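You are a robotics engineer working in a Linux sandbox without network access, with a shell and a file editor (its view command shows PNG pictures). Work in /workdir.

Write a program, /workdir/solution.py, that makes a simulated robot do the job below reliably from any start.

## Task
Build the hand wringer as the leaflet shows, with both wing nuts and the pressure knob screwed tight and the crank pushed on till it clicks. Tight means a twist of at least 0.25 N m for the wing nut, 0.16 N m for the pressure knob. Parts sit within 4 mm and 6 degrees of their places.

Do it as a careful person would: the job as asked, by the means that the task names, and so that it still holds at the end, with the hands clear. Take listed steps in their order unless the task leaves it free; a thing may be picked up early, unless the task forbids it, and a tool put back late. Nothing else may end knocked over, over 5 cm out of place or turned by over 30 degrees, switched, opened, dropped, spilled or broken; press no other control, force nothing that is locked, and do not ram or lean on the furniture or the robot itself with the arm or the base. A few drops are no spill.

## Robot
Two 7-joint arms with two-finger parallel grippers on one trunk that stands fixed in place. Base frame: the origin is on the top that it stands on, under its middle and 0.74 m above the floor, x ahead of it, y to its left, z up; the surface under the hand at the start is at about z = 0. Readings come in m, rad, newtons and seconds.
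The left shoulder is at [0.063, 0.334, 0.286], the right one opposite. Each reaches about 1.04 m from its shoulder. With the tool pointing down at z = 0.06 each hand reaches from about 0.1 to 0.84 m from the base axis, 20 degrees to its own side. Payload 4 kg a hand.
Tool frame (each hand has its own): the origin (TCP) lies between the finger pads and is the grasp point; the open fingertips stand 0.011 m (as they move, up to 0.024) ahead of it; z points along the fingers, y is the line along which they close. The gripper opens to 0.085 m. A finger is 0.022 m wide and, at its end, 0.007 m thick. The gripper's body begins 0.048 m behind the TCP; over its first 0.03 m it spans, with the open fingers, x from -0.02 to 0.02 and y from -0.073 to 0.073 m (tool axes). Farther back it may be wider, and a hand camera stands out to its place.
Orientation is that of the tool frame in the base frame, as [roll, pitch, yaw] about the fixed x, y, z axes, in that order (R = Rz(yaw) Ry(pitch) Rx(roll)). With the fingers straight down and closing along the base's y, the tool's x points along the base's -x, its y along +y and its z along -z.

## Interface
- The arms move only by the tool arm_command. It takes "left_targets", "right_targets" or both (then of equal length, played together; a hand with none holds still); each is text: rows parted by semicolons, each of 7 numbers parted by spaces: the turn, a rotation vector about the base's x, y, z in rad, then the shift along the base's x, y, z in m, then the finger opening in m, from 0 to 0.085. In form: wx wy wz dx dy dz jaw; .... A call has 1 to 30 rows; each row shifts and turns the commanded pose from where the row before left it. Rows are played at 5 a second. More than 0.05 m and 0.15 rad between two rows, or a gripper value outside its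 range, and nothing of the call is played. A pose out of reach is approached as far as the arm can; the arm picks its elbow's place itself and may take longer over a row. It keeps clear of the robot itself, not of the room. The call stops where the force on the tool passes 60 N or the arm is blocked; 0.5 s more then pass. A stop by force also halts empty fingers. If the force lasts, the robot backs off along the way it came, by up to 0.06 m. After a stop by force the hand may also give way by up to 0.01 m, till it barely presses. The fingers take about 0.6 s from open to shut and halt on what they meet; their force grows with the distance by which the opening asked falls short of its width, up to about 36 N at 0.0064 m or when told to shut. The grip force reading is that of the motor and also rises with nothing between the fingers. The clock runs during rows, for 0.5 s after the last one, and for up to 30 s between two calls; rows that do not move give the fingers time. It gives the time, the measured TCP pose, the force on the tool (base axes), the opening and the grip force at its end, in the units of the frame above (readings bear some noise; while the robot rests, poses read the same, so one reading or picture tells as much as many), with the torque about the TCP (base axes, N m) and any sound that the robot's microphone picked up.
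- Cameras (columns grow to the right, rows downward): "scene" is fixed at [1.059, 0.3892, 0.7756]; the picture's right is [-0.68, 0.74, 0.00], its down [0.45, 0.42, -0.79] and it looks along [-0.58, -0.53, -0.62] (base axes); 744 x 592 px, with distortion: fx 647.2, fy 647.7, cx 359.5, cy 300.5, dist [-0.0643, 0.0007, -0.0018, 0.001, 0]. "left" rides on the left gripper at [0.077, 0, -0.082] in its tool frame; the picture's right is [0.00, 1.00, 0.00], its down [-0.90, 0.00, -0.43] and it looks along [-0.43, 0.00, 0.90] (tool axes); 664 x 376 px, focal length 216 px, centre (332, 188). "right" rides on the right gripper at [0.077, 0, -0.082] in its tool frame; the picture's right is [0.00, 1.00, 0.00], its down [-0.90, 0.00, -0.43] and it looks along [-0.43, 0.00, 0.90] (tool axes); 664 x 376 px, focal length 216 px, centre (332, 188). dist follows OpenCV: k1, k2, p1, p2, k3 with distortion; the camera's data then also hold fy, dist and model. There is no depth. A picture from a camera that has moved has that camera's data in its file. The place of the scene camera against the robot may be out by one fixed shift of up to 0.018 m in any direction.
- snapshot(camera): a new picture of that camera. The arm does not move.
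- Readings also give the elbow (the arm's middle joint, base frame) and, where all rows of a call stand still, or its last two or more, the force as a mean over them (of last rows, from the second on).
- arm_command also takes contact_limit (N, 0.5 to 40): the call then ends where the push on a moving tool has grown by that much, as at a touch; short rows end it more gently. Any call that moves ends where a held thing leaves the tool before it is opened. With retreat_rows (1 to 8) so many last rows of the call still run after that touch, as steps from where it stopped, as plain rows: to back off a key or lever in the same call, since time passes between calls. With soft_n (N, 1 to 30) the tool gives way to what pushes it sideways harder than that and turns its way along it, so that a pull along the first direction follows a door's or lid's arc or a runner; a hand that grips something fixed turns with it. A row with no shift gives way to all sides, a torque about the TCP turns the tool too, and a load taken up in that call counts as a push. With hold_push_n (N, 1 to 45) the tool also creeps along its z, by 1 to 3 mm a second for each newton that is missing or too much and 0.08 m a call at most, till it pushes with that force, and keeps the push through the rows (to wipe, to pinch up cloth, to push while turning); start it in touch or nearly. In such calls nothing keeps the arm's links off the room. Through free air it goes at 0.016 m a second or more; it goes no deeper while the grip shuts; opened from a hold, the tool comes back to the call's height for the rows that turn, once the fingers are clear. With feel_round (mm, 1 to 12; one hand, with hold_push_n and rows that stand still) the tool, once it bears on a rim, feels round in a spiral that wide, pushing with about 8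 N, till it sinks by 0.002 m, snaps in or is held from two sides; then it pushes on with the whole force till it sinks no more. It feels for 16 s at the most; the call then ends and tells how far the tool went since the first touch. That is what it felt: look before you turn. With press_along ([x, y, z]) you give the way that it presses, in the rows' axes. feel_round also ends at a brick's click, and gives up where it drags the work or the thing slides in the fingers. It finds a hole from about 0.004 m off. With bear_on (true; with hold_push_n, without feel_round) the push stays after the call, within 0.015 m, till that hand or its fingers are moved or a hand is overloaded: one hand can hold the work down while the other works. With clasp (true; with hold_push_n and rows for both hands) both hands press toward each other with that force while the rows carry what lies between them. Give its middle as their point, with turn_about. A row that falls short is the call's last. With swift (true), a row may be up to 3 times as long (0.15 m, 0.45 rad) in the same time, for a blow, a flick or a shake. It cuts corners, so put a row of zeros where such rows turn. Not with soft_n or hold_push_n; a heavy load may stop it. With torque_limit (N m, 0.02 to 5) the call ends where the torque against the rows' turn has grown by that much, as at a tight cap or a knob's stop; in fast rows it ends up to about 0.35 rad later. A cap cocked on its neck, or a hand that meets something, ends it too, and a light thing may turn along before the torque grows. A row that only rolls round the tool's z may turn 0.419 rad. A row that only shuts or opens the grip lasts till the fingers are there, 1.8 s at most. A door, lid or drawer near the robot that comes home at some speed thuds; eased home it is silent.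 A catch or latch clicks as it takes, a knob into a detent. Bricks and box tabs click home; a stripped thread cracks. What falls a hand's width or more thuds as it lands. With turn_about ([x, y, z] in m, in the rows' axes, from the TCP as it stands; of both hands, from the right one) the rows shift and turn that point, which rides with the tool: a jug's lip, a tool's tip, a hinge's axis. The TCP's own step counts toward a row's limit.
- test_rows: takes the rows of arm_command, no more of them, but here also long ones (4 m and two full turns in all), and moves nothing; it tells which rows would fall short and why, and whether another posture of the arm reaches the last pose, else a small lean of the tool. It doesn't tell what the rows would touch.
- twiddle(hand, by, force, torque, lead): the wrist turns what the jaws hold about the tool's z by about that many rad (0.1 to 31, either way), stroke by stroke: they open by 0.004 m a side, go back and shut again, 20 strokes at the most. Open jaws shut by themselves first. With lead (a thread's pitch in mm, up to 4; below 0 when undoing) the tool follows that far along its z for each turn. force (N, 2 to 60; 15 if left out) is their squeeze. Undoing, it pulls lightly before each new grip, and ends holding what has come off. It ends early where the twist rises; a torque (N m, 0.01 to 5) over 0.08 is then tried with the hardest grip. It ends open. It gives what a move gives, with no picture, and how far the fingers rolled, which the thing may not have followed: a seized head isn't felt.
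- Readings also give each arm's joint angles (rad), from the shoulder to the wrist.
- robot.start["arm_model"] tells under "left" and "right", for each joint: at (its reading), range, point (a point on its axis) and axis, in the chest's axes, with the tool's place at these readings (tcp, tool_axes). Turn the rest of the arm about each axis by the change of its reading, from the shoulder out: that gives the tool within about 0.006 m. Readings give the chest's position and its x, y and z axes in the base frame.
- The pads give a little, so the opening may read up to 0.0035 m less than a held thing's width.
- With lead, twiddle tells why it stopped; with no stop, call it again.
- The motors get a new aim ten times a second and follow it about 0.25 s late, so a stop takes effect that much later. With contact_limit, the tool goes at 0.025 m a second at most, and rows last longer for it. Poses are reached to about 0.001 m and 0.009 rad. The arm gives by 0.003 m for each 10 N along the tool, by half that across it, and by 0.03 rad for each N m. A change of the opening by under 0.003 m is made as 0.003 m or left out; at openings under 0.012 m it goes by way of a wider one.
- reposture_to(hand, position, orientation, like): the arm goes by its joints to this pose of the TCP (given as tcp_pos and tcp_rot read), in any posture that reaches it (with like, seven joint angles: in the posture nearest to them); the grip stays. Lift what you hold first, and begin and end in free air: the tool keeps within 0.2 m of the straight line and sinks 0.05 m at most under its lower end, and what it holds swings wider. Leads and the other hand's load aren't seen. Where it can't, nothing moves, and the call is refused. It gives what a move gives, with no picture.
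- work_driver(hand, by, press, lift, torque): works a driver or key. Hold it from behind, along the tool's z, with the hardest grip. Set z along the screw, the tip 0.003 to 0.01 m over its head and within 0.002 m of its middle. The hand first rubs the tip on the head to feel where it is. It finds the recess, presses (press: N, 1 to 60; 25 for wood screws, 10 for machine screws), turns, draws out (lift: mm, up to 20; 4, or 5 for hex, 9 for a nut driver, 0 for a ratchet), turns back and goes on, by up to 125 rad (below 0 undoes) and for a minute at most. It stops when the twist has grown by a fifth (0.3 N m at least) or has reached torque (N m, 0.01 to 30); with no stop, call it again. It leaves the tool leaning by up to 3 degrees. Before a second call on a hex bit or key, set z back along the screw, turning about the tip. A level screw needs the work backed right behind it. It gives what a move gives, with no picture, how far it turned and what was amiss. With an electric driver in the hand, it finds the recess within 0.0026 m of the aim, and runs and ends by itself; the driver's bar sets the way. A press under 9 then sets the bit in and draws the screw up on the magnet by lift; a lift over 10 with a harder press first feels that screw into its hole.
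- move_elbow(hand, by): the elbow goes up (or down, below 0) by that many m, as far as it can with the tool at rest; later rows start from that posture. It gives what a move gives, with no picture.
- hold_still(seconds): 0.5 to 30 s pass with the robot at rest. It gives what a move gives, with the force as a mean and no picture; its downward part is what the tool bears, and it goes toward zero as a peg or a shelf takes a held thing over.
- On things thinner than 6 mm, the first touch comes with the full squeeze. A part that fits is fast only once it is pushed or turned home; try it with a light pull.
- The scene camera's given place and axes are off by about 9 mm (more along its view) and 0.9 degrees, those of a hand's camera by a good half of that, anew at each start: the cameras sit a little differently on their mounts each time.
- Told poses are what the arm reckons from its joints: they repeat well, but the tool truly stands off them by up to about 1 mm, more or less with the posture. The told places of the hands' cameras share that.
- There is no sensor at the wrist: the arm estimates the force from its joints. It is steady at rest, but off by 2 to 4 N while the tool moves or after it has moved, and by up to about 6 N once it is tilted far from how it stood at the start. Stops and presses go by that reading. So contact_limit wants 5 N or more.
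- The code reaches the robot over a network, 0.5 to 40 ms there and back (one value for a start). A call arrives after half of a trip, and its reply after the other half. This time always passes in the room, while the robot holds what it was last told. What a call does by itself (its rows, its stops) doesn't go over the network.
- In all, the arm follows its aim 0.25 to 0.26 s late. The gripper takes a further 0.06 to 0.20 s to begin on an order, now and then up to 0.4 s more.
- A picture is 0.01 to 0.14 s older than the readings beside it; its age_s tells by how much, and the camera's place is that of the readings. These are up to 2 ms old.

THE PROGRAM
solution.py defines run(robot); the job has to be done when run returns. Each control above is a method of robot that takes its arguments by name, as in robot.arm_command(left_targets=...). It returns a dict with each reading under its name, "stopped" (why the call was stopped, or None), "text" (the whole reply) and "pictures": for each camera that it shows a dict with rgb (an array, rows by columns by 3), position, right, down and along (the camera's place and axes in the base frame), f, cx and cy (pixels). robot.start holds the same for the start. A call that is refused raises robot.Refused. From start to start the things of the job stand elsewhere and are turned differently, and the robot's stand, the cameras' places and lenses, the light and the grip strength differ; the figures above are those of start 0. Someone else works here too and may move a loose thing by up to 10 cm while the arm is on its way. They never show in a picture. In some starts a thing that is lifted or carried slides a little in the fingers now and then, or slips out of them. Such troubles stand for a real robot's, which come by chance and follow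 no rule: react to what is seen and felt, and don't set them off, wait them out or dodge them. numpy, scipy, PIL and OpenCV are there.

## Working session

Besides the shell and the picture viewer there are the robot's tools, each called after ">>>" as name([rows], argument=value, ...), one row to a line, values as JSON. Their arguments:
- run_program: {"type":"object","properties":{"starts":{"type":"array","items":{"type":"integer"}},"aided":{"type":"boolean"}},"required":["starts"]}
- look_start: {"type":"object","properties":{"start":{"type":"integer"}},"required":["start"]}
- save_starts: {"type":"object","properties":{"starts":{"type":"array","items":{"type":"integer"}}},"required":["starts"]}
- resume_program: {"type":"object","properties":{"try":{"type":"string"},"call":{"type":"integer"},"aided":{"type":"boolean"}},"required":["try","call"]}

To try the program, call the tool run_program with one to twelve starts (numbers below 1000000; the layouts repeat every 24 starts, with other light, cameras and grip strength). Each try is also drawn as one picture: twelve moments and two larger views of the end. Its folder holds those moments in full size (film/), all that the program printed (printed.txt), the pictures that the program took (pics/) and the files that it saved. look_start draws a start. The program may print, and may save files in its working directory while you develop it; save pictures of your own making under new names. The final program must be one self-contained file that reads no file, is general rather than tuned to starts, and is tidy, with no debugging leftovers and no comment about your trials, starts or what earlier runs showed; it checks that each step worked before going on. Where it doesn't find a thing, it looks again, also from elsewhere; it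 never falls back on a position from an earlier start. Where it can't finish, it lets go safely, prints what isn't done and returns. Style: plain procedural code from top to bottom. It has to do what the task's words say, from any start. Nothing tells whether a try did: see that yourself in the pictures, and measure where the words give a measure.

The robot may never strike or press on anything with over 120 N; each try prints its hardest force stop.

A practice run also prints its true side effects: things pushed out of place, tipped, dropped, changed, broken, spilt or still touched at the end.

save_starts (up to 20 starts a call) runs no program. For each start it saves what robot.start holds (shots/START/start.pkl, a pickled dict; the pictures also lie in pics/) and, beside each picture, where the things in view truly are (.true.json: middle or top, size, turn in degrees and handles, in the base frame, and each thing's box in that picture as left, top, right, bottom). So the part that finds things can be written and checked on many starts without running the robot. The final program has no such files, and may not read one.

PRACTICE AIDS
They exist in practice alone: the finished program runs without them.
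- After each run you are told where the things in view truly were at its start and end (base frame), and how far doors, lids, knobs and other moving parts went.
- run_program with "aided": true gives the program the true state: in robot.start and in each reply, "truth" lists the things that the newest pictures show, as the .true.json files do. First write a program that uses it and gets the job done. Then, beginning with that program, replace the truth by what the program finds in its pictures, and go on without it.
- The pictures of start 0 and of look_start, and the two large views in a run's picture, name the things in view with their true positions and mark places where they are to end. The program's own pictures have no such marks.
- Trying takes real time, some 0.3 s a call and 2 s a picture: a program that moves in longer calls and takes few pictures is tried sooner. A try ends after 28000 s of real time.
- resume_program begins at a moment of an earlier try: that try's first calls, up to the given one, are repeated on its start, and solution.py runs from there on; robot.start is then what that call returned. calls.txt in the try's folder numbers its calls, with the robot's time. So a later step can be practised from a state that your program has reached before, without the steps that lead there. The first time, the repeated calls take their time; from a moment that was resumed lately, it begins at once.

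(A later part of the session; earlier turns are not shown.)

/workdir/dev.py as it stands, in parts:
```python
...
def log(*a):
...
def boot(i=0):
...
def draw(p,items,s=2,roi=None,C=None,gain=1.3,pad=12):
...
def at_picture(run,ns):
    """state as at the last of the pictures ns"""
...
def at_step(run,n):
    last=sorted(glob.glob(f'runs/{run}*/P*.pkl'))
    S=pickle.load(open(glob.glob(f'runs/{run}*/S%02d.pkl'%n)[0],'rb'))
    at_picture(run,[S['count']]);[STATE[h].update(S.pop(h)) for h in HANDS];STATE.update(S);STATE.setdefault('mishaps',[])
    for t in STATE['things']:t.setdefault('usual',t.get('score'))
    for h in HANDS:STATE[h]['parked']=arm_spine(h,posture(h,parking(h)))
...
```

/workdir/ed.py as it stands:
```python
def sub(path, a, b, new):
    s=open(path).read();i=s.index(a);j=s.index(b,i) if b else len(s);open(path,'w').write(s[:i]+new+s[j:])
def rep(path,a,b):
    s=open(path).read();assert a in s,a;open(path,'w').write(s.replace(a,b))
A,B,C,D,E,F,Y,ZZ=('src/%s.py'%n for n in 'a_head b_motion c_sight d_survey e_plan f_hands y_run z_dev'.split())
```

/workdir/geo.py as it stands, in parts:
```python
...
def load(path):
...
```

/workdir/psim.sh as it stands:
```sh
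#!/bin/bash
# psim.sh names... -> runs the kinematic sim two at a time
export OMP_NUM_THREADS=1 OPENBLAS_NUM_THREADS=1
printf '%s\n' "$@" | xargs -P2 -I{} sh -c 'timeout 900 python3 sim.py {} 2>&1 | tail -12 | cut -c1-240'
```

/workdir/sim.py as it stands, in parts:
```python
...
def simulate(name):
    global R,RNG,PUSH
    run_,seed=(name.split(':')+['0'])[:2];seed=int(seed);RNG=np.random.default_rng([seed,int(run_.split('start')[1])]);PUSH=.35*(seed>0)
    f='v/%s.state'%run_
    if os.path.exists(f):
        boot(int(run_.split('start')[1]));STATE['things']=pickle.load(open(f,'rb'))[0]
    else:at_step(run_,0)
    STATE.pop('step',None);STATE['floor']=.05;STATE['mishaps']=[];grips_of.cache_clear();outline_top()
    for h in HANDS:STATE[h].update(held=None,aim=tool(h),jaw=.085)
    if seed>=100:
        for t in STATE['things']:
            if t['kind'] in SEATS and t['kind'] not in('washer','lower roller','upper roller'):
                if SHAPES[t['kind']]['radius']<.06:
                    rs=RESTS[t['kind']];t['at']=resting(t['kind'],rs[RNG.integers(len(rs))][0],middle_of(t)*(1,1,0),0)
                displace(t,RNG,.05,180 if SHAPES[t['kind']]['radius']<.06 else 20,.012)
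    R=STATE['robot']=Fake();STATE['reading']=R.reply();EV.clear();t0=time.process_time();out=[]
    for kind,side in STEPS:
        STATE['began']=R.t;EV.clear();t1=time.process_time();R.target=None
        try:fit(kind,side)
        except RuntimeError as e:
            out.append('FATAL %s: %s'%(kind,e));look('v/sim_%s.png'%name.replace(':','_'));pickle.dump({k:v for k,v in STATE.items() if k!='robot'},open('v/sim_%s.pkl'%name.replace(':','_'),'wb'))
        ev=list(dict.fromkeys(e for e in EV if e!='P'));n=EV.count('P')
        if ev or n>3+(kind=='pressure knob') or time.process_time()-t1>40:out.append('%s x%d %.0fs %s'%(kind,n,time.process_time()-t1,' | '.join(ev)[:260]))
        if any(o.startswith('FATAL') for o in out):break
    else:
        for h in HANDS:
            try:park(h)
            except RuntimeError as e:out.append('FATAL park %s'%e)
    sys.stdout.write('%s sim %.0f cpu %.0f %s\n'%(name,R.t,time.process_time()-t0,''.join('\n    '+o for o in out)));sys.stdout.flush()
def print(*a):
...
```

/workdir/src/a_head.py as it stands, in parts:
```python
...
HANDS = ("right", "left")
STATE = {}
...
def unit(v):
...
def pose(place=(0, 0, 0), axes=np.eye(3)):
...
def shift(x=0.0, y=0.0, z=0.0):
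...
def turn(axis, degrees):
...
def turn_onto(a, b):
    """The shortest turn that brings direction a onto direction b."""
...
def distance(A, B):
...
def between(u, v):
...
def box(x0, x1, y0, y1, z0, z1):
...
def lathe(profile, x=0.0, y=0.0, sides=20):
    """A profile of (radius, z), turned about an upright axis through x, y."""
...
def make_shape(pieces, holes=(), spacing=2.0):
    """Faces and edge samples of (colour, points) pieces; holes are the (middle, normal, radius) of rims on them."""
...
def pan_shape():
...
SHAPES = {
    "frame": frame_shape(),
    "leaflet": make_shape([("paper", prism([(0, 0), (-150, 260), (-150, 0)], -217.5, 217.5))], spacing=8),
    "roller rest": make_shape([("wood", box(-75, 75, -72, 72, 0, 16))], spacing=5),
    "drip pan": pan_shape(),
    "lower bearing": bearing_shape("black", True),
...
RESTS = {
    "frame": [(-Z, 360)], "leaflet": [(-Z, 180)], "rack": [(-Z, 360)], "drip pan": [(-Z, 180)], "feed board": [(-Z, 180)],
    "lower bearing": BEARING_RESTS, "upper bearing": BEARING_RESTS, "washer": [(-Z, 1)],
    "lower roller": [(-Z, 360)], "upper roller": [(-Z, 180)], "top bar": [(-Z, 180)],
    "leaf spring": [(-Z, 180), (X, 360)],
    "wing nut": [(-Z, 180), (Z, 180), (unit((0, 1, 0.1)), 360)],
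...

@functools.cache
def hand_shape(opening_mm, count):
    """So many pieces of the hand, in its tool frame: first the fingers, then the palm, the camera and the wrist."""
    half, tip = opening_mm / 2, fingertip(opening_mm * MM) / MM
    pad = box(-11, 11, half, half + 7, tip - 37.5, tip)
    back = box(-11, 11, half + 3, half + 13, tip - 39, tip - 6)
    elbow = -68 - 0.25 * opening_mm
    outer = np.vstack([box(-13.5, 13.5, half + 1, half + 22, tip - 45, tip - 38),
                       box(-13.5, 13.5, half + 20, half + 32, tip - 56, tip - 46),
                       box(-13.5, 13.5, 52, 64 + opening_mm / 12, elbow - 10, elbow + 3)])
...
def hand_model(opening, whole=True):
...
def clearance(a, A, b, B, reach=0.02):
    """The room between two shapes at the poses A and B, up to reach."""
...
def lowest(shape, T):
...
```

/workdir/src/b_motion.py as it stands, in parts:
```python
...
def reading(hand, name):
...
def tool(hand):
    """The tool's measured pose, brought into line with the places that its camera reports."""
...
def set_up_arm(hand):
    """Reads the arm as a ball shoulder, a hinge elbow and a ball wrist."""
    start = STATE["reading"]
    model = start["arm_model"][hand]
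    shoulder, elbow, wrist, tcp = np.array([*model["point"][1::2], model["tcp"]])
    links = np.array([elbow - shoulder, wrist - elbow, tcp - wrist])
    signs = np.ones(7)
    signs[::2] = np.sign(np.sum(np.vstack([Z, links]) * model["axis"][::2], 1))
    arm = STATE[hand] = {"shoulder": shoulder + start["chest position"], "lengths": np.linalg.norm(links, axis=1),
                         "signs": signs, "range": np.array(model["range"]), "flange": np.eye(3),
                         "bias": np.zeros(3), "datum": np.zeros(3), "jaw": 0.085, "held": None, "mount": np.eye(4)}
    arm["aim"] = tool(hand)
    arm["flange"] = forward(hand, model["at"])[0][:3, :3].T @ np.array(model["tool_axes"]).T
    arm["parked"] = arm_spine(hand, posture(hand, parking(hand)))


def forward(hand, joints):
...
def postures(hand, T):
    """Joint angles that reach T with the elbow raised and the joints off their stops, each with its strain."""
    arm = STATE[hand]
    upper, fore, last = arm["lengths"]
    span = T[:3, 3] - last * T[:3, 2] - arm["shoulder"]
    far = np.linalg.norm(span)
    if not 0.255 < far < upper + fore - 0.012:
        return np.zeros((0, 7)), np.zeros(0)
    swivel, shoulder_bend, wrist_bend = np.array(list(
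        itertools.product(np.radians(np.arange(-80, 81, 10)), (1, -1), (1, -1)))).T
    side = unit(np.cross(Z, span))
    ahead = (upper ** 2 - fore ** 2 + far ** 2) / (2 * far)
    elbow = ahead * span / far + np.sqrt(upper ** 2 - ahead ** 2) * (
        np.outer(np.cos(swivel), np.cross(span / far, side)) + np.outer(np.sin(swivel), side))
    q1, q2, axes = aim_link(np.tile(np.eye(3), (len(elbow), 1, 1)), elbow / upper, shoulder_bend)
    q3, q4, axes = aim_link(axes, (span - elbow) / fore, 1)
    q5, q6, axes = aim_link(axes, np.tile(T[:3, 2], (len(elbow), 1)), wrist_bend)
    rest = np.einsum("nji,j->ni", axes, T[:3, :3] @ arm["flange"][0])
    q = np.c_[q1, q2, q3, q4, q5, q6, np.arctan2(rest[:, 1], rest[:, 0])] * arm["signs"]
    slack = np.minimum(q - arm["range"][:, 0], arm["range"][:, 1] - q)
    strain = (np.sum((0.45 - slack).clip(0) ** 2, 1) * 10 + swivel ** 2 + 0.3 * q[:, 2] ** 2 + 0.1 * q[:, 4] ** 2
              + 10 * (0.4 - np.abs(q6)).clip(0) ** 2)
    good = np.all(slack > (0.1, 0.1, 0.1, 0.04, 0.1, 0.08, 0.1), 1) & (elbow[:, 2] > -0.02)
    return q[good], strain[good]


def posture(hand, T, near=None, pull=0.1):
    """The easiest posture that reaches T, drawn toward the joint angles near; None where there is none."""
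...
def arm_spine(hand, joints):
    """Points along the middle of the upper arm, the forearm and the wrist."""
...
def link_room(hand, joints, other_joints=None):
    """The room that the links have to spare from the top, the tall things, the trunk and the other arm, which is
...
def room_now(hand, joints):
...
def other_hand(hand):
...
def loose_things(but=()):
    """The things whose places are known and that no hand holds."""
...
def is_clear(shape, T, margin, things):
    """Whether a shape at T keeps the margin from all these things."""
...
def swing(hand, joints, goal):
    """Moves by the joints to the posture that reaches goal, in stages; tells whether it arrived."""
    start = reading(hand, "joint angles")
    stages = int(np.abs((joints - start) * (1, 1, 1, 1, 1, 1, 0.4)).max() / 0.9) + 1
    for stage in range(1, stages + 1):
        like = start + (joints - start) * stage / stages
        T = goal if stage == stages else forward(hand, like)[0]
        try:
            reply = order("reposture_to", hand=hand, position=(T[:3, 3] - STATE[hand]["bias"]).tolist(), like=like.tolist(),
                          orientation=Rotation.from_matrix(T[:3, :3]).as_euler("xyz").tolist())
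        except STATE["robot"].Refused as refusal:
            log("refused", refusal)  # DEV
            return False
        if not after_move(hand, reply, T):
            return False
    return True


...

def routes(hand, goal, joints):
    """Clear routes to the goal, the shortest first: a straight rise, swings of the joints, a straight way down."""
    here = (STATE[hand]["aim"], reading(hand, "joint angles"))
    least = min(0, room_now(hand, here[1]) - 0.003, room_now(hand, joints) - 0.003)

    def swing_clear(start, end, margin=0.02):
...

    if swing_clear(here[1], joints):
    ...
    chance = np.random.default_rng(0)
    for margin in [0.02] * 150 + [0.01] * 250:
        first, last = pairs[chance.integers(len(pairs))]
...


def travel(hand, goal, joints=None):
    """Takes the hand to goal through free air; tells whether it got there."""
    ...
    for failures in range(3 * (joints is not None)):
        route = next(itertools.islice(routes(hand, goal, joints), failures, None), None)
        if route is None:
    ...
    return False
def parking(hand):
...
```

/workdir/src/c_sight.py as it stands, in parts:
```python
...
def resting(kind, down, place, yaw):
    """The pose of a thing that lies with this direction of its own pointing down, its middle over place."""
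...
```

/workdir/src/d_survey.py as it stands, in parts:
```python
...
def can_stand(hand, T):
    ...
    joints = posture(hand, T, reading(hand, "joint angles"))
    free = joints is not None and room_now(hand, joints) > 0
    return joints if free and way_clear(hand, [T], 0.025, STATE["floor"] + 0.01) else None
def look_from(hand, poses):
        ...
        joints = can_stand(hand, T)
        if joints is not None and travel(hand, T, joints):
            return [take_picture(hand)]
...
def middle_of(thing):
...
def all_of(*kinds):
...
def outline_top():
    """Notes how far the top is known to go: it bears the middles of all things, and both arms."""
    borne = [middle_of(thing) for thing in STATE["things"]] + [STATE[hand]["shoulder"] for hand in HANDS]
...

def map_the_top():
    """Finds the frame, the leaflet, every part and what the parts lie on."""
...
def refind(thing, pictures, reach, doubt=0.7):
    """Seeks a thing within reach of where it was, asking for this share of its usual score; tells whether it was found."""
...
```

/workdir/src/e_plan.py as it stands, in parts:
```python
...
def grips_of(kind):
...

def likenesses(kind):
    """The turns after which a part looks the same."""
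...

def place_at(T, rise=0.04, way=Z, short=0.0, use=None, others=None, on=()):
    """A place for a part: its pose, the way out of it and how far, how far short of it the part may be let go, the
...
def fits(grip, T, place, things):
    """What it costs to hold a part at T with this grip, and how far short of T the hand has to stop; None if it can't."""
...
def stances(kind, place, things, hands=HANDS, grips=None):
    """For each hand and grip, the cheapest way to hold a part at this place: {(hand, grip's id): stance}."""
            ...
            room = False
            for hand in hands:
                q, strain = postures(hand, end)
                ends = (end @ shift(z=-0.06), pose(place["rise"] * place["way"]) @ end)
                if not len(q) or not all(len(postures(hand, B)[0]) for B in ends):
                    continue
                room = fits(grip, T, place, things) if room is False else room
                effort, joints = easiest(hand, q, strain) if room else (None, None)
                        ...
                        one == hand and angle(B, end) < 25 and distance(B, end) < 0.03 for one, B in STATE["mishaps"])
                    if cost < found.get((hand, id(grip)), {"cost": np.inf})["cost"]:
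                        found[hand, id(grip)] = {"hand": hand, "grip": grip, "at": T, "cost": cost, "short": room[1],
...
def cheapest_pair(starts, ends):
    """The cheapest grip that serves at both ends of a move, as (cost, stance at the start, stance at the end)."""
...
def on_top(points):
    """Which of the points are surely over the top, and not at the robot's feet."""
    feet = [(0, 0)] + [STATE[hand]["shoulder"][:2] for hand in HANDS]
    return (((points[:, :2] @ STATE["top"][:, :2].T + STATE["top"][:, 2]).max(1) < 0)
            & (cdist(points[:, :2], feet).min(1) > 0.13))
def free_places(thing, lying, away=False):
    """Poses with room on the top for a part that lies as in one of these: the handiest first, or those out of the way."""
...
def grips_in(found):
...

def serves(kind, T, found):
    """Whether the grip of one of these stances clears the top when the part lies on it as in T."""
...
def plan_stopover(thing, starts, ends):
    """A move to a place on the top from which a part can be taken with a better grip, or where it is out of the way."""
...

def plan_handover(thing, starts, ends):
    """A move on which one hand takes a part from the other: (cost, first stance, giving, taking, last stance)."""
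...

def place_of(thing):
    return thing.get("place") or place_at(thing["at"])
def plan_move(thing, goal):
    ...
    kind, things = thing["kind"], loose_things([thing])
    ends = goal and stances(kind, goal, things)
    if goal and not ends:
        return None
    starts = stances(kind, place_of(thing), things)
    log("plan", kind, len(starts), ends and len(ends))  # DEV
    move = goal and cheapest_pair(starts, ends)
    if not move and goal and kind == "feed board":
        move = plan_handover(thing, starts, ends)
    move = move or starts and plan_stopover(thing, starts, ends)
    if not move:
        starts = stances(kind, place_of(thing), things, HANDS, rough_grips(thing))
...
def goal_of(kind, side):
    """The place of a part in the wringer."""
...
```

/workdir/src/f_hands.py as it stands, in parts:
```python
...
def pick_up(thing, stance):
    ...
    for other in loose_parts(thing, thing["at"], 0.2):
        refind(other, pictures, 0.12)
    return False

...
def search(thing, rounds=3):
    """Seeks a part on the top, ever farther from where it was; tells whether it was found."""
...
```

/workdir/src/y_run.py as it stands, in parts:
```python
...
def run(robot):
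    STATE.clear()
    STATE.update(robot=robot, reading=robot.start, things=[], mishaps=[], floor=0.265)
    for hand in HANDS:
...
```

```bash
cd /workdir; cat > e.py <<'E'
from ed import *
sub(E,'def likenesses(','def place_at(','''@functools.cache
def likenesses(kind):
    """The turns after which a part looks the same."""
    count = {"washer": 12, "pressure knob": 12, "lower roller": 1, "crank": 1}.get(kind, 2)
    rolls = sorted(range(-150, 181, 30), key=abs) if "roller" in kind else [0]
    return [turn(Y, roll) @ turn(Z, 360 * i / count) for roll in rolls for i in range(count)]


''')
rep(E,'''            for hand in hands:
                q, strain = postures(hand, end)
''','''            for hand in hands:
                best = found.get((hand, id(grip)), {"cost": np.inf})["cost"]
                if best < extra + (between(end[:3, 2], -Z) / 40) ** 2:
                    continue
                q, strain = postures(hand, end)
''')
rep(E,'''if cost < found.get((hand, id(grip)), {"cost": np.inf})["cost"]:''','if cost < best:')
sub(E,'def plan_handover(','def place_of(','''def meeting(thing, first, give, last, take):
    """The easiest pose in the air at which two hands hold a part with these grips, and their postures; or None."""
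    options, things = [], loose_things([thing])
    bodies = [(hand_model(first["grip"]["opening"]), give), (hand_model(last["grip"]["opening"]), take),
              (SHAPES[thing["kind"]], np.eye(4))]
    for down, x, y, yaw in itertools.product((give[:3, 2], unit(give[:3, 2] + take[:3, 2] + 0.01 * give[:3, 0])),
                                             (0.3, 0.4, 0.5), (-0.15, 0, 0.15), range(0, 360, 30)):
        T = shift(x, y, 0.26) @ turn(Z, yaw) @ turn_onto(down, -Z)
        ways = [postures(stance["hand"], T @ grip @ shift(z=-back))
                for back in (0, 0.075) for stance, grip in ((first, give), (last, take))]
        if all(len(q) for q, _ in ways):
            options.append((sum(strain.min() for _, strain in ways) + 3 * (not on_top(T[None, :3, 3])[0]), T,
                            *(q[strain.argmin()] for q, strain in ways[:2])))
    for _, T, a, b in sorted(options, key=lambda option: option[0]):
        if (link_room(first["hand"], a, b) > 0 and link_room(last["hand"], b, a) > 0
                and all(is_clear(shape, T @ offset, 0.04, things) for shape, offset in bodies)):
            return T, a, b
    return None


def plan_handover(thing, starts, ends):
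    """A move on which one hand takes a part from the other: (cost, first stance, giving, taking, last stance)."""
    options = [(first["cost"] + first["grip"]["cost"] + last["cost"] + last["grip"]["cost"], first, last, likeness)
               for first, last in itertools.product(starts.values(), ends.values()) if first["hand"] != last["hand"]
               for likeness in likenesses(thing["kind"])[:14]]
    meetings = 0
    for cost, first, last, likeness in sorted(options, key=lambda option: option[0]):
        give, take = likeness @ first["grip"]["at"], last["grip"]["at"]
        giver, taker = hand_model(first["grip"]["opening"]), hand_model(last["grip"]["opening"])
        if distance(give, take) < 0.045 or distance(give @ shift(z=-0.12), take @ shift(z=-0.12)) < 0.15 or any(
                clearance(giver, give @ shift(z=-a), taker, take @ shift(z=-b), 0.012) < 0.012
                for a, b in ((0, 0), (0, 0.03), (0, 0.07), (0.03, 0), (0.07, 0))):
            continue
        found, meetings = meeting(thing, first, give, last, take), meetings + 1
        if found:
            T, a, b = found
            return cost, first, {**first, "at": T @ likeness, "joints": a}, {**last, "at": T, "joints": b}, last
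        if meetings > 30:
            break
    return None


''')
rep(E,'''    if not move and goal and kind == "feed board":
        move = plan_handover(thing, starts, ends)
    move = move or starts and plan_stopover(thing, starts, ends)
''','''    plans = [plan_stopover, plan_handover] if ends and SHAPES[kind]["radius"] > 0.06 else [plan_stopover]
    for plan in plans[::-1] if kind == "feed board" or "roller" in kind else plans:
        move = move or starts and plan(thing, starts, ends)
''')
rep(F,'''        refind(other, pictures, 0.12)
    return False''','''        again = dict(other)
        if refind(again, pictures, 0.12, 0.85) and np.linalg.norm(middle_of(again) - middle_of(other)) > 0.02:
            other.update(again)
    return False''')
E
python3 e.py; grep -n "def screens" -A3 src/d_survey.py; ./psim.sh 020_start70 020_start71 020_start67 020_start64
```

```text
111:def screens(*but):
112-    """The things that hide parts rather than bear them."""
113-    return [thing for thing in loose_things(but) if thing["kind"] not in ("feed board", "rack", "roller rest")]
114-
020_start71 sim 1082 cpu 95 
020_start70 sim 232 cpu 159 
    FATAL upper roller: the upper roller couldn't be brought to its place
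    upper roller x12 113s TROUBLE the left hand found no way to its goal
020_start67 sim 1090 cpu 77 
020_start64 sim 1131 cpu 69 
    lower bearing x1 5s SIM short left meets ['park', 'go', 'travel', 'glide']
```

```bash
cd /workdir; cat > e.py <<'E'
from ed import *
rep(F,'''        again = dict(other)
        if refind(again, pictures, 0.12, 0.85) and np.linalg.norm(middle_of(again) - middle_of(other)) > 0.02:
            other.update(again)
''','''        before = dict(other)
        if refind(other, pictures, 0.12, 0.85) and np.linalg.norm(middle_of(before) - middle_of(other)) < 0.02:
            other.update(before)
''')
E
python3 e.py; V=1 timeout 100 python3 sim.py 020_start70 2>&1 | awk '/plan lower roller/,0' | head -30
```

```text
(no output)
```

```bash
cd /workdir; V=1 timeout 110 python3 -u sim.py 020_start70 > v/s1.txt 2>&1; awk '/plan lower roller/,0' v/s1.txt | head -30
```

```text
plan lower roller 44 134
PLAN lower roller [('right', 1.3, 0.0), ('right', 0.8, 0.0)]  [ 0.  0. -1.] [ 0.     0.    15.642] 
route left [array([ 0.176, -0.035,  0.266]), array([0.284, 0.533, 0.36 ])] [0.284 0.533 0.36 ]
route right [array([ 0.234, -0.128,  0.225]), array([ 0.244, -0.472,  0.197])] [ 0.244 -0.472  0.197]
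route right [array([ 0.244, -0.472,  0.197]), array([ 0.26 , -0.489,  0.102])] [ 0.26  -0.489  0.102]
route right [array([ 0.26 , -0.489,  0.242]), array([ 0.183, -0.24 ,  0.246])] [ 0.183 -0.24   0.196]
route left [array([0.284, 0.533, 0.36 ]), array([ 0.175, -0.085,  0.292])] [ 0.175 -0.085  0.292]
route left [array([0.146, 0.026, 0.522]), array([-0.108,  0.41 ,  0.401]), array([-0.038, -0.224,  0.264])] [-0.038 -0.224  0.214]
plan upper roller 84 152
PLAN upper roller [('right', 0.7, 0.0), ('right', 0.8, 0.0)]  [ 0.  0. -1.] [ 0.     0.    15.642] 
route right [array([ 0.213, -0.24 ,  0.141]), array([ 0.282, -0.535,  0.36 ])] [ 0.282 -0.535  0.36 ]
Trying again: the left hand found no way to its goal.
TROUBLE the left hand found no way to its goal
plan upper roller 84 152
PLAN upper roller [('right', 0.7, 0.0), ('right', 0.8, 0.0)]  [ 0.  0. -1.] [ 0.     0.    15.642] 
route right [array([ 0.282, -0.535,  0.36 ]), array([ 0.282, -0.535,  0.36 ])] [ 0.282 -0.535  0.36 ]
Trying again: the left hand found no way to its goal.
TROUBLE the left hand found no way to its goal
plan upper roller 84 152
PLAN upper roller [('right', 2.2, 0.0), ('right', 0.9, 0.0)]  [ 0.    -0.259 -0.966] [ 0.     4.048 15.109] 
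route right [array([ 0.282, -0.535,  0.36 ]), array([ 0.282, -0.535,  0.36 ])] [ 0.282 -0.535  0.36 ]
Trying again: the left hand found no way to its goal.
TROUBLE the left hand found no way to its goal
plan upper roller 84 152
PLAN upper roller [('right', 1.7, 0.0), ('right', 1.8, 0.0)]  [ 0.  0. -1.] [ 0.     0.    15.642] 
route right [array([ 0.282, -0.535,  0.36 ]), array([ 0.282, -0.535,  0.36 ])] [ 0.282 -0.535  0.36 ]
Trying again: the left hand found no way to its goal.
TROUBLE the left hand found no way to its goal
plan upper roller 84 152
PLAN upper roller [('right', 2.7, 0.0), ('right', 1.8, 0.0)]  [ 0.  0. -1.] [ 0.     0.    15.642] 
```

```bash
cd /workdir; grep -n -B9 "TROUBLE.*no way" runs/020_start64/log.txt | grep -v -E "judge|sweep|fit \[" | cut -c1-330 | head -50
```

```text
722-    left off [-0.045 -0.204  0.332] 0.1 q [-0.457 -0.035  0.278  1.717  0.01   1.456 -0.836] F [-0.8  0.7 -0.2] T [-0.1  -0.18 -0.23] w 64.5
723-route right [array([ 0.499, -0.543,  0.337]), array([ 0.275, -0.3  ,  0.297])] [ 0.275 -0.3    0.197]
724-refused it found no way there; nothing moved
725-route right [array([ 0.499, -0.543,  0.337]), array([ 0.275, -0.3  ,  0.357])] [ 0.275 -0.3    0.197]
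726-refused it found no way there; nothing moved
727-route right [array([ 0.499, -0.543,  0.387]), array([ 0.275, -0.3  ,  0.297])] [ 0.275 -0.3    0.197]
728-164 arm_command {} 380.1 
729-    right off [-0.113  0.018  0.023] 0.2 q [ 1.136  0.426  2.107  2.026  2.079 -0.771 -2.339] F [-0.5 -0.7 -4.6] T [ 0.2   0.   -0.21] w 39.7
730-refused it found no way there; nothing moved
731:TROUBLE the right hand found no way to its goal
--
2296-route left [array([0.284, 0.534, 0.36 ]), array([0.284, 0.534, 0.36 ])] [0.284 0.534 0.36 ]
2297-676 reposture_to {'hand': 'left'} 1544.7 
2298-    left off [ 0.234 -0.296  0.282] 0.3 q [-0.586 -0.024  0.152  1.709  0.003  1.463 -0.833] F [-0.7  2.1 -0.4] T [-0.49 -0.16 -0.2 ] w 32.1
2299-route right [array([0.496, 0.101, 0.348]), array([ 0.463, -0.117,  0.194])] [ 0.463 -0.117  0.094]
2300-refused it found no way there; nothing moved
2301-route right [array([0.496, 0.101, 0.348]), array([ 0.463, -0.117,  0.254])] [ 0.463 -0.117  0.094]
2302-refused it found no way there; nothing moved
2303-route right [array([0.496, 0.101, 0.348]), array([ 0.463, -0.117,  0.324])] [ 0.463 -0.117  0.094]
2304-refused it found no way there; nothing moved
2305:TROUBLE the right hand found no way to its goal
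--
2397-    left off [ 0.134 -0.296  0.182] 0.1 q [-0.586 -0.031  0.152  1.714  0.005  1.454 -0.834] F [-0.4  2.2 -0.9] T [-0.44 -0.1  -0.22] w 32.1
2398-route right [array([0.498, 0.123, 0.219]), array([ 0.477, -0.145,  0.144])] [ 0.477 -0.145  0.094]
2399-refused it found no way there; nothing moved
2400-route right [array([0.498, 0.123, 0.219]), array([ 0.477, -0.145,  0.194])] [ 0.477 -0.145  0.094]
2401-refused it found no way there; nothing moved
2402-route right [array([0.498, 0.123, 0.269]), array([ 0.477, -0.145,  0.144])] [ 0.477 -0.145  0.094]
2403-704 arm_command {} 1606.2 
2404-    right off [0.    0.223 0.349] 0.1 q [ 0.162  0.567 -0.901  1.723 -2.147 -0.452  1.253] F [-0.4 -0.6  0.3] T [ 0.05 -0.04 -0.25] w 32.7
2405-refused it found no way there; nothing moved
2406:TROUBLE the right hand found no way to its goal
```

```bash
cd /workdir; sed -n '672,722p' runs/020_start64/log.txt | grep -v -E "judge|sweep|fit \[|picture|TRUTH" | cut -c1-250 | sed 's/ F \[.*//' | head -50; grep -h -c refused runs/019*/log.txt runs/020*/log.txt | tr '\n' ' '; grep -h refused runs/019*/log.txt runs/020*/log.txt | cut -c1-80| sort | uniq -c
```

```text
149 arm_command {} 350.1 
    right off [-0.06  -0.291 -0.061] 0.4 q [-0.724  0.168  0.063  2.065 -0.016  0.911  2.169]
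150 snapshot {'camera': 'right'} None 
151 arm_command {} 351.0 
    right off [-0.06  -0.291  0.039] 0.3 q [-0.724  0.168  0.061  2.065 -0.016  0.911  2.178]
route right [array([ 0.287, -0.552,  0.197]), array([ 0.301, -0.538,  0.099])] [ 0.301 -0.538  0.099]
152 reposture_to {'hand': 'right'} 355.1 
    right off [-0.366 -0.193  0.   ] 0.3 q [-0.613  0.223  0.255  2.185  0.654  0.466  1.018]
153 reposture_to {'hand': 'right'} 359.0 
    right off [-0.611 -0.007 -0.126] 0.1 q [-0.62   0.271  0.281  2.306  1.248  0.065 -0.073]
154 reposture_to {'hand': 'right'} 363.5 
    right off [-0.319 -0.533 -0.14 ] 0.2 q [-0.421  0.332  0.564  2.438  2.114 -0.414 -1.44 ]
155 snapshot {'camera': 'right'} None 
refound lower roller 1.78 moved [-0.326 -0.014  0.143] 0.1 low 6.1
156 arm_command {} 365.7 
    right off [-0.107 -0.45  -0.762] 0.3 q [-0.583  0.405  0.349  2.445  1.916 -0.319 -1.264]
157 arm_command {'contact_limit': 14} 367.6 
    right off [ 0.1   -0.127 -1.055] 0.2 q [-0.646  0.529  0.253  2.449  1.459 -0.286 -0.827]
158 arm_command {} 368.6 
    right off [-0.    -0.327  0.145] 0.2 q [-0.648  0.525  0.25   2.449  1.471 -0.284 -0.838]
  gripped lower roller 39.7 of 40.0 29.9
159 arm_command {} 369.7 
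    right off [0.5   0.373 0.445] 0.1 q [-0.559  0.387  0.353  2.417  2.032 -0.332 -1.403]
route right [array([ 0.316, -0.541,  0.181]), array([ 0.275, -0.3  ,  0.247])] [ 0.275 -0.3    0.197]
160 arm_command {} 371.1 
    right off [-0.4    0.373 -0.155] 0.2 q [ 0.103  0.14   1.058  2.283  2.639 -0.658 -2.016]
161 reposture_to {'hand': 'right'} 374.4 
    right off [ 0.187 -0.082  0.823] 0.3 q [ 0.293  0.052  0.796  2.251  1.955 -0.072 -2.154]
refused it found no way there; nothing moved
route right [array([ 0.499, -0.543,  0.287]), array([ 0.275, -0.3  ,  0.297])] [ 0.275 -0.3    0.197]
refused it found no way there; nothing moved
route right [array([ 0.499, -0.543,  0.337]), array([ 0.275, -0.3  ,  0.297])] [ 0.275 -0.3    0.197]
162 arm_command {} 377.5 
    right off [-0.013  1.318  0.123] 0.3 q [ 1.108  0.344  1.951  2.154  1.955 -0.567 -2.19 ]
refused it found no way there; nothing moved
route left [array([0.284, 0.534, 0.36 ]), array([0.284, 0.534, 0.36 ])] [0.284 0.534 0.36 ]
163 reposture_to {'hand': 'left'} 378.9 
    left off [-0.045 -0.204  0.332] 0.1 q [-0.457 -0.035  0.278  1.717  0.01   1.456 -0.836]
0 4 2 0 3 3 0 16 0 3 7 0 4 1 5 30 1 0 8 9      96 refused it found no way there; nothing moved
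```

```bash
cd /workdir; cat > e.py <<'E'
from ed import *
rep(B,'''swivel ** 2 + 0.3 * q[:, 2] ** 2 + 0.1 * q[:, 4] ** 2
              + 10 * (0.4 - np.abs(q6)).clip(0) ** 2)''','''swivel ** 2 + 0.3 * q[:, 2] ** 2 + 0.15 * q[:, 4] ** 2
              + 20 * (0.65 - np.abs(q6)).clip(0) ** 2 + 2 * (wrist_bend < 0))''')
rep(B,'def routes(hand, goal, joints):','def routes(hand, goal, joints, detours):')
rep(B,'for margin in [0.02] * 150 + [0.01] * 250:','for margin in ([0.02] * 150 + [0.01] * 250) * detours:')
rep(B,'def travel(hand, goal, joints=None):','def travel(hand, goal, joints=None, detours=True):')
rep(B,'routes(hand, goal, joints), failures','routes(hand, goal, joints, detours), failures')
rep(B,'log("refused", refusal)','log("refused", hand, reading(hand, "joint angles"), like, tool(hand)[:3, 3], T[:3, 3], reading(other_hand(hand), "joint angles"), STATE[hand]["held"] and STATE[hand]["held"]["thing"]["kind"])')
rep(D,'if joints is not None and travel(hand, T, joints):','if joints is not None and travel(hand, T, joints, detours=False):')
rep(D,'free = joints is not None and room_now(hand, joints) > 0','free = joints is not None and T[0, 3] > 0.04 and room_now(hand, joints) > 0')
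rep(A,'''    "drip pan": pan_shape(),''','''    "column": make_shape([("paper", lathe([(45, 0), (45, 330)], sides=12))], spacing=10),
    "mast": make_shape([("steel", lathe([(42, 0), (42, 100)], sides=12)), ("slate", box(-18, 18, -18, 18, 100, 800))], spacing=10),
    "drip pan": pan_shape(),''')
E
python3 e.py; python3 - <<'E'
exec(open('dev.py').read())
boot(0)
print(STATE['right']['signs'],STATE['right']['range'].T,STATE['left']['signs'],STATE['right']['shoulder'],STATE['right']['lengths'])
ims=[]
for run,ns in (('020_start60',[54,55,52,20,21,12,17]),):
  P=at_picture(run,ns)
  for p in P[1:]:
    ims.append(draw(p,[('column',pose(STATE[h]['shoulder']*(1,1,0))) for h in HANDS]+[('mast',np.eye(4))],1))
cv2.imwrite('v/a.png',np.vstack([np.hstack(ims[:2]),np.hstack(ims[2:4]),np.hstack(ims[4:6])]))
E
```

```text
[ 1.  1. -1.  1. -1.  1. -1.] [[-3.054 -2.199 -3.054  0.035 -3.054 -2.042 -3.054]
 [ 3.054  2.199  3.054  2.531  3.054  2.042  3.054]] [-1.  1.  1.  1.  1.  1.  1.] [ 0.062 -0.335  0.286] [0.421 0.314 0.31 ]
```

View /workdir/v/a.png

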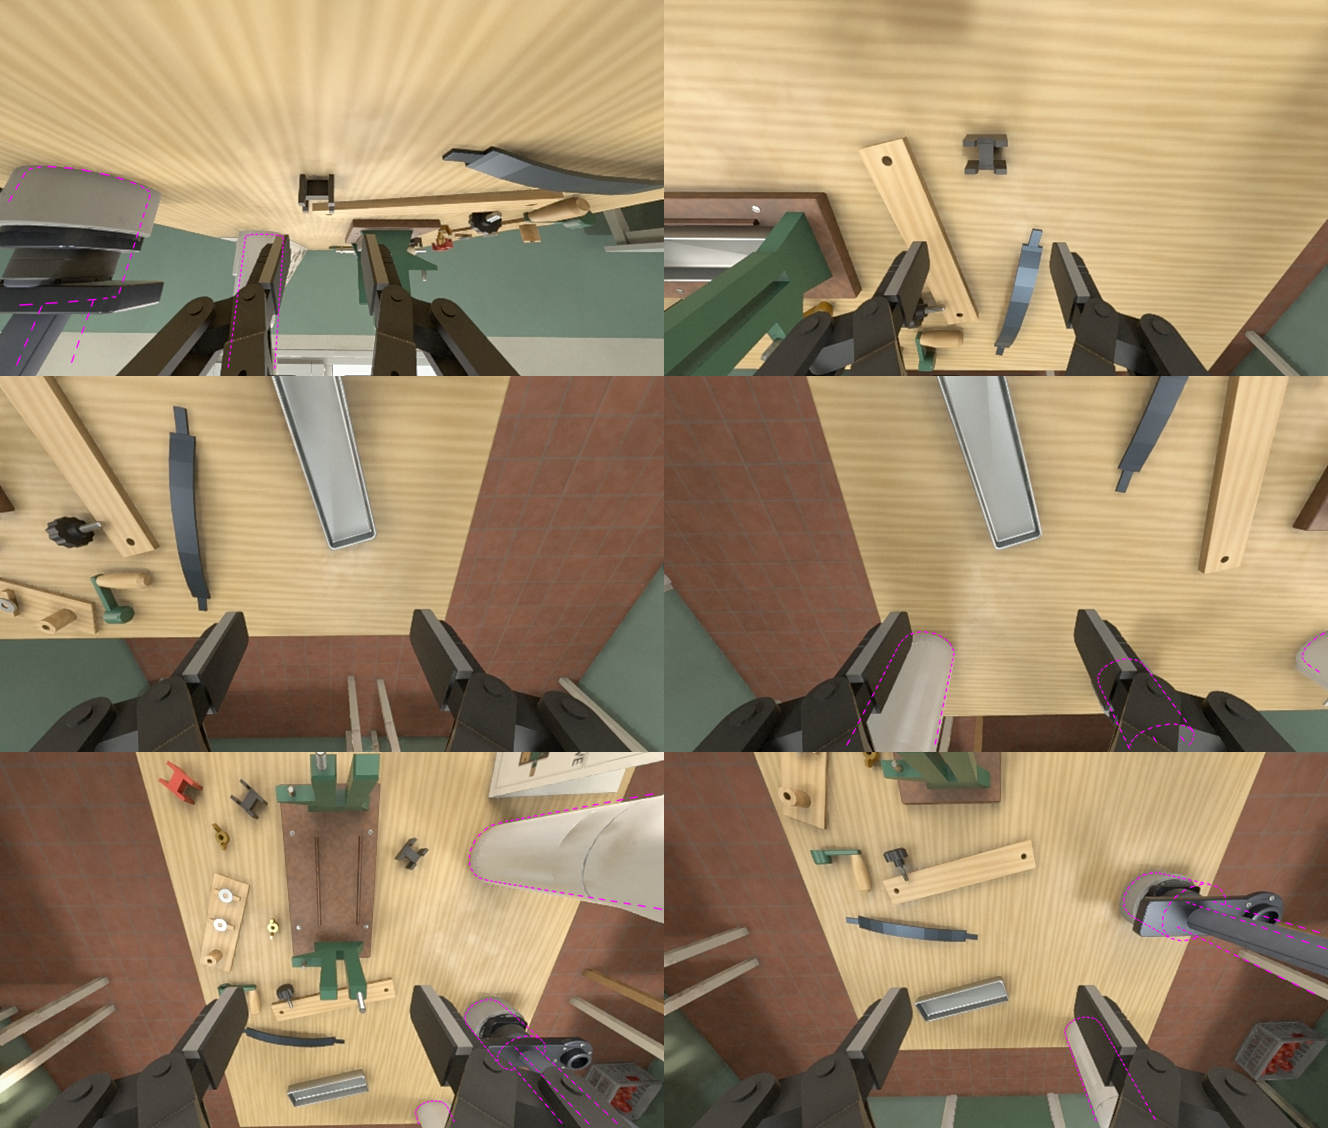

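```bash
cd /workdir; cat > e.py <<'E'
from ed import *
rep(A,'lathe([(42, 0), (42, 100)], sides=12)), ("slate", box(-18, 18, -18, 18, 100, 800))], spacing=10),','lathe([(42, 0), (70, 100)]))] + [("slate", box(-18, 18, -18, 18, 100, 800))], (), 10),')
rep(A,'''[("steel", lathe([(42, 0), (70, 100)]))] + [("slate",''','''[("steel", lathe([(42, 0), (70, 100)])), ("slate",''')
rep(B,'''    arm["parked"] = arm_spine(hand, posture(hand, parking(hand)))
''','''    arm["parked"] = arm_spine(hand, posture(hand, parking(hand)))
    STATE["things"].append({"kind": "column", "at": pose(arm["shoulder"] * (1, 1, 0))})
''')
rep(Y,'things=[], mishaps','things=[{"kind": "mast", "at": np.eye(4)}], mishaps')
sub(D,'''    """Notes how far the top''','''def map_the_top''','''    """Notes how far the top is known to go: it bears the middles of all things."""
    STATE["top"] = ConvexHull([middle_of(thing)[:2] for thing in STATE["things"]]).equations


''')
rep(E,'''    feet = [(0, 0)] + [STATE[hand]["shoulder"][:2] for hand in HANDS]
''','''    feet = [thing["at"][:2, 3] for thing in all_of("column", "mast")]
''')
rep('dev.py','''    for t in STATE['things']:t.setdefault''','''    add_columns()
    for t in STATE['things']:t.setdefault''')
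open('dev.py','a').write('''def add_columns():
    if not all_of('column'):STATE['things']+=[{'kind':'column','at':pose(STATE[h]['shoulder']*(1,1,0))} for h in HANDS]
    if not all_of('mast'):STATE['things']+=[{'kind':'mast','at':np.eye(4)}]
''')
rep('sim.py',"grips_of.cache_clear();outline_top()","grips_of.cache_clear();add_columns();outline_top()")
E
python3 e.py; L="$(ls runs | grep -E '^(019|020)_') 007_start39 007_start41 007_start44 007_start45"; echo $L > v/layouts; (./psim.sh $L > v/all0.txt 2>&1 &) ; sleep 575; cat v/all0.txt
```

```text
019_start49 sim 1043 cpu 64 
019_start48 sim 1067 cpu 65 
    lower bearing x1 5s SIM short left meets ['park', 'go', 'travel', 'glide']
019_start50 sim 1043 cpu 67 
    lower bearing x1 6s SIM short left meets ['park', 'go', 'travel', 'glide']
019_start51 sim 1099 cpu 73 
019_start53 sim 991 cpu 55 
    lower bearing x1 4s SIM short left meets ['park', 'go', 'travel', 'glide']
019_start52 sim 1024 cpu 64 
019_start54 sim 1013 cpu 54 
019_start55 sim 1041 cpu 62 
020_start56 sim 1083 cpu 63 
020_start57 sim 1078 cpu 57 
020_start58 sim 1114 cpu 51 
020_start59 sim 1041 cpu 51 
020_start60 sim 569 cpu 44 
    FATAL washer: no grip was found that moves the washer
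020_start61 sim 1027 cpu 46 
020_start64 sim 1162 cpu 60 
020_start62 sim 1074 cpu 70 
020_start67 sim 1063 cpu 71 
020_start66 sim 1079 cpu 74 
```

```bash
cd /workdir; sleep 170; tail -n +25 v/all0.txt; python3 - <<'E'
exec(open('dev.py').read())
at_step('020_start60',0)
for t in all_of('washer','rack'):print(t['kind'],t['at'][:3,3],t['at'][2,:3],t['score'])
for x in pickle.load(open('runs/020_start60/P005.pkl','rb'))['truth']:
    if 'washer' in x['name']:print(x['centre'])
E
python3 t15.py "wing nut" "lower bearing" "upper bearing" "pressure knob" crank 2>&1 | cut -c1-200; cat t15.py
```

```text
007_start39 sim 1095 cpu 63 
007_start41 sim 1116 cpu 75 
007_start44 sim 1067 cpu 60 
007_start45 sim 1073 cpu 64 
washer [ 0.512 -0.267  0.016] [-0.005  0.     1.   ] 1.443967394335783
washer [ 0.535 -0.224  0.   ] [0.002 0.003 1.   ] 1.0584248664079228
rack [ 0.539 -0.213  0.   ] [-0.  0.  1.] 0.8716925070108259
[0.513, -0.273, 0.017]
[0.532, -0.222, 0.017]
wing nut 72
   [-0. -0. -1.] com z 10.6 [20, 0, 4] goal grips 4
   [0. 0. 1.] com z 10.6 [0, 16, 0] goal grips 0
   [0.  1.  0.1] com z 9.0 [4, 0, 16] goal grips 0
lower bearing 304
   [-0. -0. -1.] com z 13.0 [144, 0, 48, 8] goal grips 120
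   [0. 0. 1.] com z 13.0 [0, 96, 48, 8] goal grips 72
   [1. 0. 0.] com z 18.5 [48, 48, 144, 0] goal grips 144
   [0. 1. 0.] com z 14.8 [8, 8, 0, 32] goal grips 0
upper bearing 304
   [-0. -0. -1.] com z 13.0 [144, 0, 48, 8] goal grips 120
   [0. 0. 1.] com z 13.0 [0, 96, 48, 8] goal grips 72
   [1. 0. 0.] com z 18.5 [48, 48, 144, 0] goal grips 144
   [0. 1. 0.] com z 14.8 [8, 8, 0, 32] goal grips 0
pressure knob 60
   [1. 0. 0.] com z 17.0 [52, 12, 32] goal grips 0
   [0. 0. 1.] com z 25.0 [12, 16, 0] goal grips 0
   [ 0.93  0.   -0.36] com z 12.2 [32, 0, 32] goal grips 0
crank 112
   [1. 0. 0.] com z 12.5 [24, 0, 6] goal grips 12
   [-1. -0. -0.] com z 12.5 [0, 24, 6] goal grips 12
   [-0. -1. -0.] com z 34.0 [6, 6, 40] goal grips 16
exec(open('dev.py').read())
boot(0)
for k in sys.argv[1:]:
    G=grips_of(k);R=[resting(k,d,(0,0,0),0) for d,_ in RESTS[k]]
    ok=[{i for i,g in enumerate(G) if serves(k,T,{0:{'grip':g}})} for T in R]
    print(k,len(G))
    for (d,_),a,T in zip(RESTS[k],ok,R):print('  ',np.round(d,2),'com z %.1f'%(apply(T,SHAPES[k]['middle'])[2]/MM),[len(a&b) for b in ok],'goal grips',sum(G[i]['use'] in('screw',) if k in THREADS else G[i]['use']=='' for i in a))
```

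```bash
cd /workdir; python3 - <<'E'
import glob,re,numpy as np
for f in sorted(glob.glob('runs/0[12][0-9]_*/log.txt')):
    if int(f[5:8])<19:continue
    out=[]
    for l in open(f):
        if l.startswith('refound'):
            v=np.array(re.search(r'\[(.*?)\]',l).group(1).split(),float)
            if np.linalg.norm(v[:2])>20:out.append(l.split(' moved')[0][8:-5]+' %d'%np.linalg.norm(v[:2]))
    print(f[5:16],out[:4],end='; ')
E
head -30 v/s1.txt >/dev/null; V=1 timeout 200 python3 -u sim.py 019_start52:100 > v/s1.txt 2>&1 & V=1 timeout 200 python3 -u sim.py 019_start51:100 > v/s2.txt 2>&1; wait; echo; grep -E "^PLAN|^plan|FATAL" v/s1.txt | tail -12; grep -E "^PLAN|^plan|FATAL" v/s2.txt | tail -12
```

```text
019_start48 ['upper bearing 86']; 019_start49 ['lower roller 187']; 019_start50 []; 019_start51 ['lower bearing 34', 'lower bearing 41']; 019_start52 ['feed board 50']; 019_start53 ['feed board 351']; 019_start54 []; 019_start55 []; 020_start56 []; 020_start57 ['top bar 91']; 020_start58 ['top bar 87']; 020_start59 []; 020_start60 ['lower bearing 21']; 020_start61 []; 020_start62 ['drip pan 62', 'top bar 191', 'washer 31', 'crank 23']; 020_start64 ['leaf spring 99']; 020_start66 ['upper bearing 76']; 020_start67 ['lower bearing 52']; 020_start70 []; 020_start71 []; 
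PLAN lower bearing [('right', 1.4, 0.0), ('right', 1.3, 0.0)] carry [ 0.    -0.707  0.707] [ 0.   23.15 -1.15] [0.18  0.    0.026]
plan lower bearing 96 112
PLAN lower bearing [('right', 1.3, 0.0), ('right', 1.4, 0.0)] carry [ 0.    -0.707  0.707] [ 0.   23.15 -1.15] [0.189 0.009 0.015]
plan lower bearing 48 112
PLAN lower bearing [('right', 1.4, 0.0), ('right', 1.3, 0.0)] carry [ 0.    -0.707  0.707] [ 0.   23.15 -1.15] [0.18  0.    0.026]
plan lower bearing 96 112
PLAN lower bearing [('right', 1.3, 0.0), ('right', 1.4, 0.0)] carry [0.    0.707 0.707] [  0.   -23.15  -1.15] [0.189 0.009 0.015]
plan lower bearing 48 112
PLAN lower bearing [('right', 1.4, 0.0), ('right', 1.3, 0.0)] carry [ 0.    -0.707  0.707] [ 0.   23.15 -1.15] [0.18  0.    0.026]
plan lower bearing 96 112
PLAN lower bearing [('right', 1.3, 0.0), ('right', 1.4, 0.0)] carry [ 0.    -0.707  0.707] [ 0.   23.15 -1.15] [0.189 0.009 0.015]
    FATAL lower bearing: the lower bearing couldn't be brought to its place
PLAN upper bearing [('right', 1.3, 0.0), ('right', 1.3, 0.0)] carry [ 0.    -0.707  0.707] [ 0.   23.15 -1.15] [ 0.18  -0.08   0.026]
plan upper bearing 96 232
PLAN upper bearing [('right', 1.3, 0.0), ('right', 1.3, 0.0)] carry [ 0.    -0.707  0.707] [ 0.   23.15 -1.15] [ 0.193 -0.08   0.015]
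plan upper bearing 96 232
PLAN upper bearing [('right', 1.3, 0.0), ('right', 1.3, 0.0)] carry [ 0.    -0.707  0.707] [ 0.   23.15 -1.15] [ 0.189 -0.071  0.015]
plan upper bearing 48 232
PLAN upper bearing [('right', 1.3, 0.0), ('right', 1.3, 0.0)] carry [ 0.    -0.707  0.707] [ 0.   23.15 -1.15] [ 0.18  -0.08   0.026]
plan upper bearing 128 232
PLAN upper bearing [('right', 1.3, 0.0), ('right', 1.3, 0.0)]  [0.707 0.    0.707] [-16.082   0.     -3.082] [ 0.193 -0.08   0.018]
plan upper bearing 144 232
PLAN upper bearing [('left', 0.0, 0.0), ('left', 8.5, 0.024)]  [-1.  0. -0.] [28.743  0.    13.   ] 
    FATAL upper bearing: the upper bearing couldn't be brought to its place
```

```bash
cd /workdir; cat > t22.py <<'E'
exec(open('dev.py').read())
from collections import Counter
boot(52);STATE.update(pickle.load(open('v/sim_019_start52_100.pkl','rb')))
kind='lower bearing'
t=[x for x in all_of(kind) if not x.get('fitted')][0];side=-1 if len([x for x in all_of(kind) if x.get('fitted')])==0 else 1
print(t['at'].round(3),side)
t['at']=resting(kind,Z,(0.18,0,0),0)
g=goal_of(kind,side);th=loose_things([t]);ends=stances(kind,g,th);starts=stances(kind,place_of(t),th)
for n,S in(('ends',ends),('starts',starts)):print(n,Counter((h,*s['grip']['at'][:3,2].round(1).tolist()) for (h,_),s in S.items()))
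for d,_ in RESTS[kind]:
    T=resting(kind,d,(0,0,0),0);print(d,serves(kind,T,starts),serves(kind,T,ends))
E
python3 t22.py
```

```text
[[ 0.707  0.    -0.707  0.189]
 [-0.707 -0.    -0.707  0.009]
 [ 0.     1.    -0.     0.015]
 [ 0.     0.     0.     1.   ]] -1
ends Counter({('right', -0.7, 0.0, -0.7): 24, ('right', 0.7, 0.0, -0.7): 24, ('left', -0.3, 0.0, -0.9): 24, ('left', 0.3, 0.0, -0.9): 24, ('right', 0.0, 0.0, -1.0): 16})
starts Counter({('right', -0.0, 0.0, 1.0): 32, ('left', -0.0, 0.0, 1.0): 32, ('right', -0.7, 0.0, 0.7): 12, ('left', -0.7, 0.0, 0.7): 12, ('right', 0.7, 0.0, 0.7): 12, ('left', 0.7, 0.0, 0.7): 12, ('right', 0.0, 0.7, 0.7): 8, ('right', 0.0, -0.7, 0.7): 8, ('left', 0.0, 0.7, 0.7): 4, ('left', 0.0, -0.7, 0.7): 4})
[-0. -0. -1.] False True
[0. 0. 1.] True False
[1. 0. 0.] True True
[0. 1. 0.] True False
```

```bash
cd /workdir; cat > e.py <<'E'
from ed import *
sub(E,'def serves(','def meeting(','''def serves(kind, T, grips):
    """Whether one of these grips clears the top when the part lies on it as in T."""
    T = shift(z=-lowest(SHAPES[kind], T)) @ T
    return any((T @ likeness @ grip["at"])[2, 2] < -0.45 and fits(grip, T @ likeness, place_at(T), [])
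               for grip, likeness in itertools.product(grips, likenesses(kind)))


def plan_stopover(thing, starts, ends):
    """A move to a place on the top: best one from which the part can go to its goal, else one from which it can be
    turned over for that, else any. Without a goal, the place is out of the way."""
    kind, things = thing["kind"], loose_things([thing])
    rests = [resting(kind, down, (0, 0, 0), 0) for down, _ in RESTS[kind]]
    onward = [T for T in rests if serves(kind, T, grips_in(ends))]
    bridges = [grip for grip in grips_of(kind) if any(serves(kind, T, [grip]) for T in onward)]
    rests = [T for T in rests if serves(kind, T, grips_in(starts))]
    if not ends or all(grip["use"] == "rough" for grip in grips_in(starts)):
        rests = [thing["at"]]
    rests.sort(key=lambda T: T[2, :3] @ thing["at"][2, :3])
    for grips, aims in ((grips_in(ends), ends), (bridges, None), (None, None)):
        found = []
        for T in free_places(thing, [T for T in rests if grips is None or serves(kind, T, grips)], not ends):
            place = place_at(T, short=0.004)
            pair = cheapest_pair(starts, stances(kind, place, things, {hand for hand, _ in starts}, grips_in(starts)))
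            then = pair and stances(kind, place, things, HANDS, grips or grips_in(starts))
            after = then and cheapest_pair(then, aims or then)
            if after:
                found.append((pair[0] + after[0], *pair[1:]))
                if len(found) > 3:
                    break
        if found:
            return min(found, key=lambda pair: pair[0])
    return None


''')
rep(E,'''    ends = goal and stances(kind, goal, things)
''','''    ends = stances(kind, goal, things) if goal else {}
''')
rep(E,'move = goal and cheapest_pair(starts, ends)','move = cheapest_pair(starts, ends)')
rep(E,'len(starts), ends and len(ends))','len(starts), len(ends))')
rep('t15.py','{0:{\'grip\':g}}','[g]')
E
python3 e.py; (./psim.sh 019_start52:100 019_start51:100 020_start70:100 020_start71:100 020_start67:100 020_start70:1 020_start71:1 020_start67:1 020_start64:101 020_start62:101 020_start70 020_start71 > v/all1.txt 2>&1 &) ; sleep 570; cat v/all1.txt
```

```text
019_start52:100 sim 1469 cpu 170 
    lower bearing x4 61s 
    upper bearing x1 6s SIM short right jump ['pick_up', 'go', 'travel', 'glide']
019_start51:100 sim 1177 cpu 231 
    lower bearing x4 49s 
    FATAL upper bearing: the upper bearing couldn't be brought to its place
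    upper bearing x12 132s TROUBLE the left hand found no way to its goal
020_start70:100 sim 662 cpu 82 
    FATAL wing nut: no grip was found that moves the wing nut
020_start71:100 sim 1155 cpu 94 
    wing nut x4 4s 
    FATAL wing nut: the wing nut couldn't be brought to its place
    wing nut x12 15s 
020_start67:100 sim 1243 cpu 121 
    pressure knob x3 7s SIM short right meets ['carry', 'set_down', 'let_go', 'glide']
020_start70:1 sim 1105 cpu 75 
020_start71:1 sim 1085 cpu 67 
    wing nut x3 6s TROUBLE the right hand found no way to its goal
020_start67:1 sim 1096 cpu 76 
020_start64:101 sim 1250 cpu 101 
    upper bearing x4 31s 
    FATAL crank: the crank is on, but doesn't hang straight down
```

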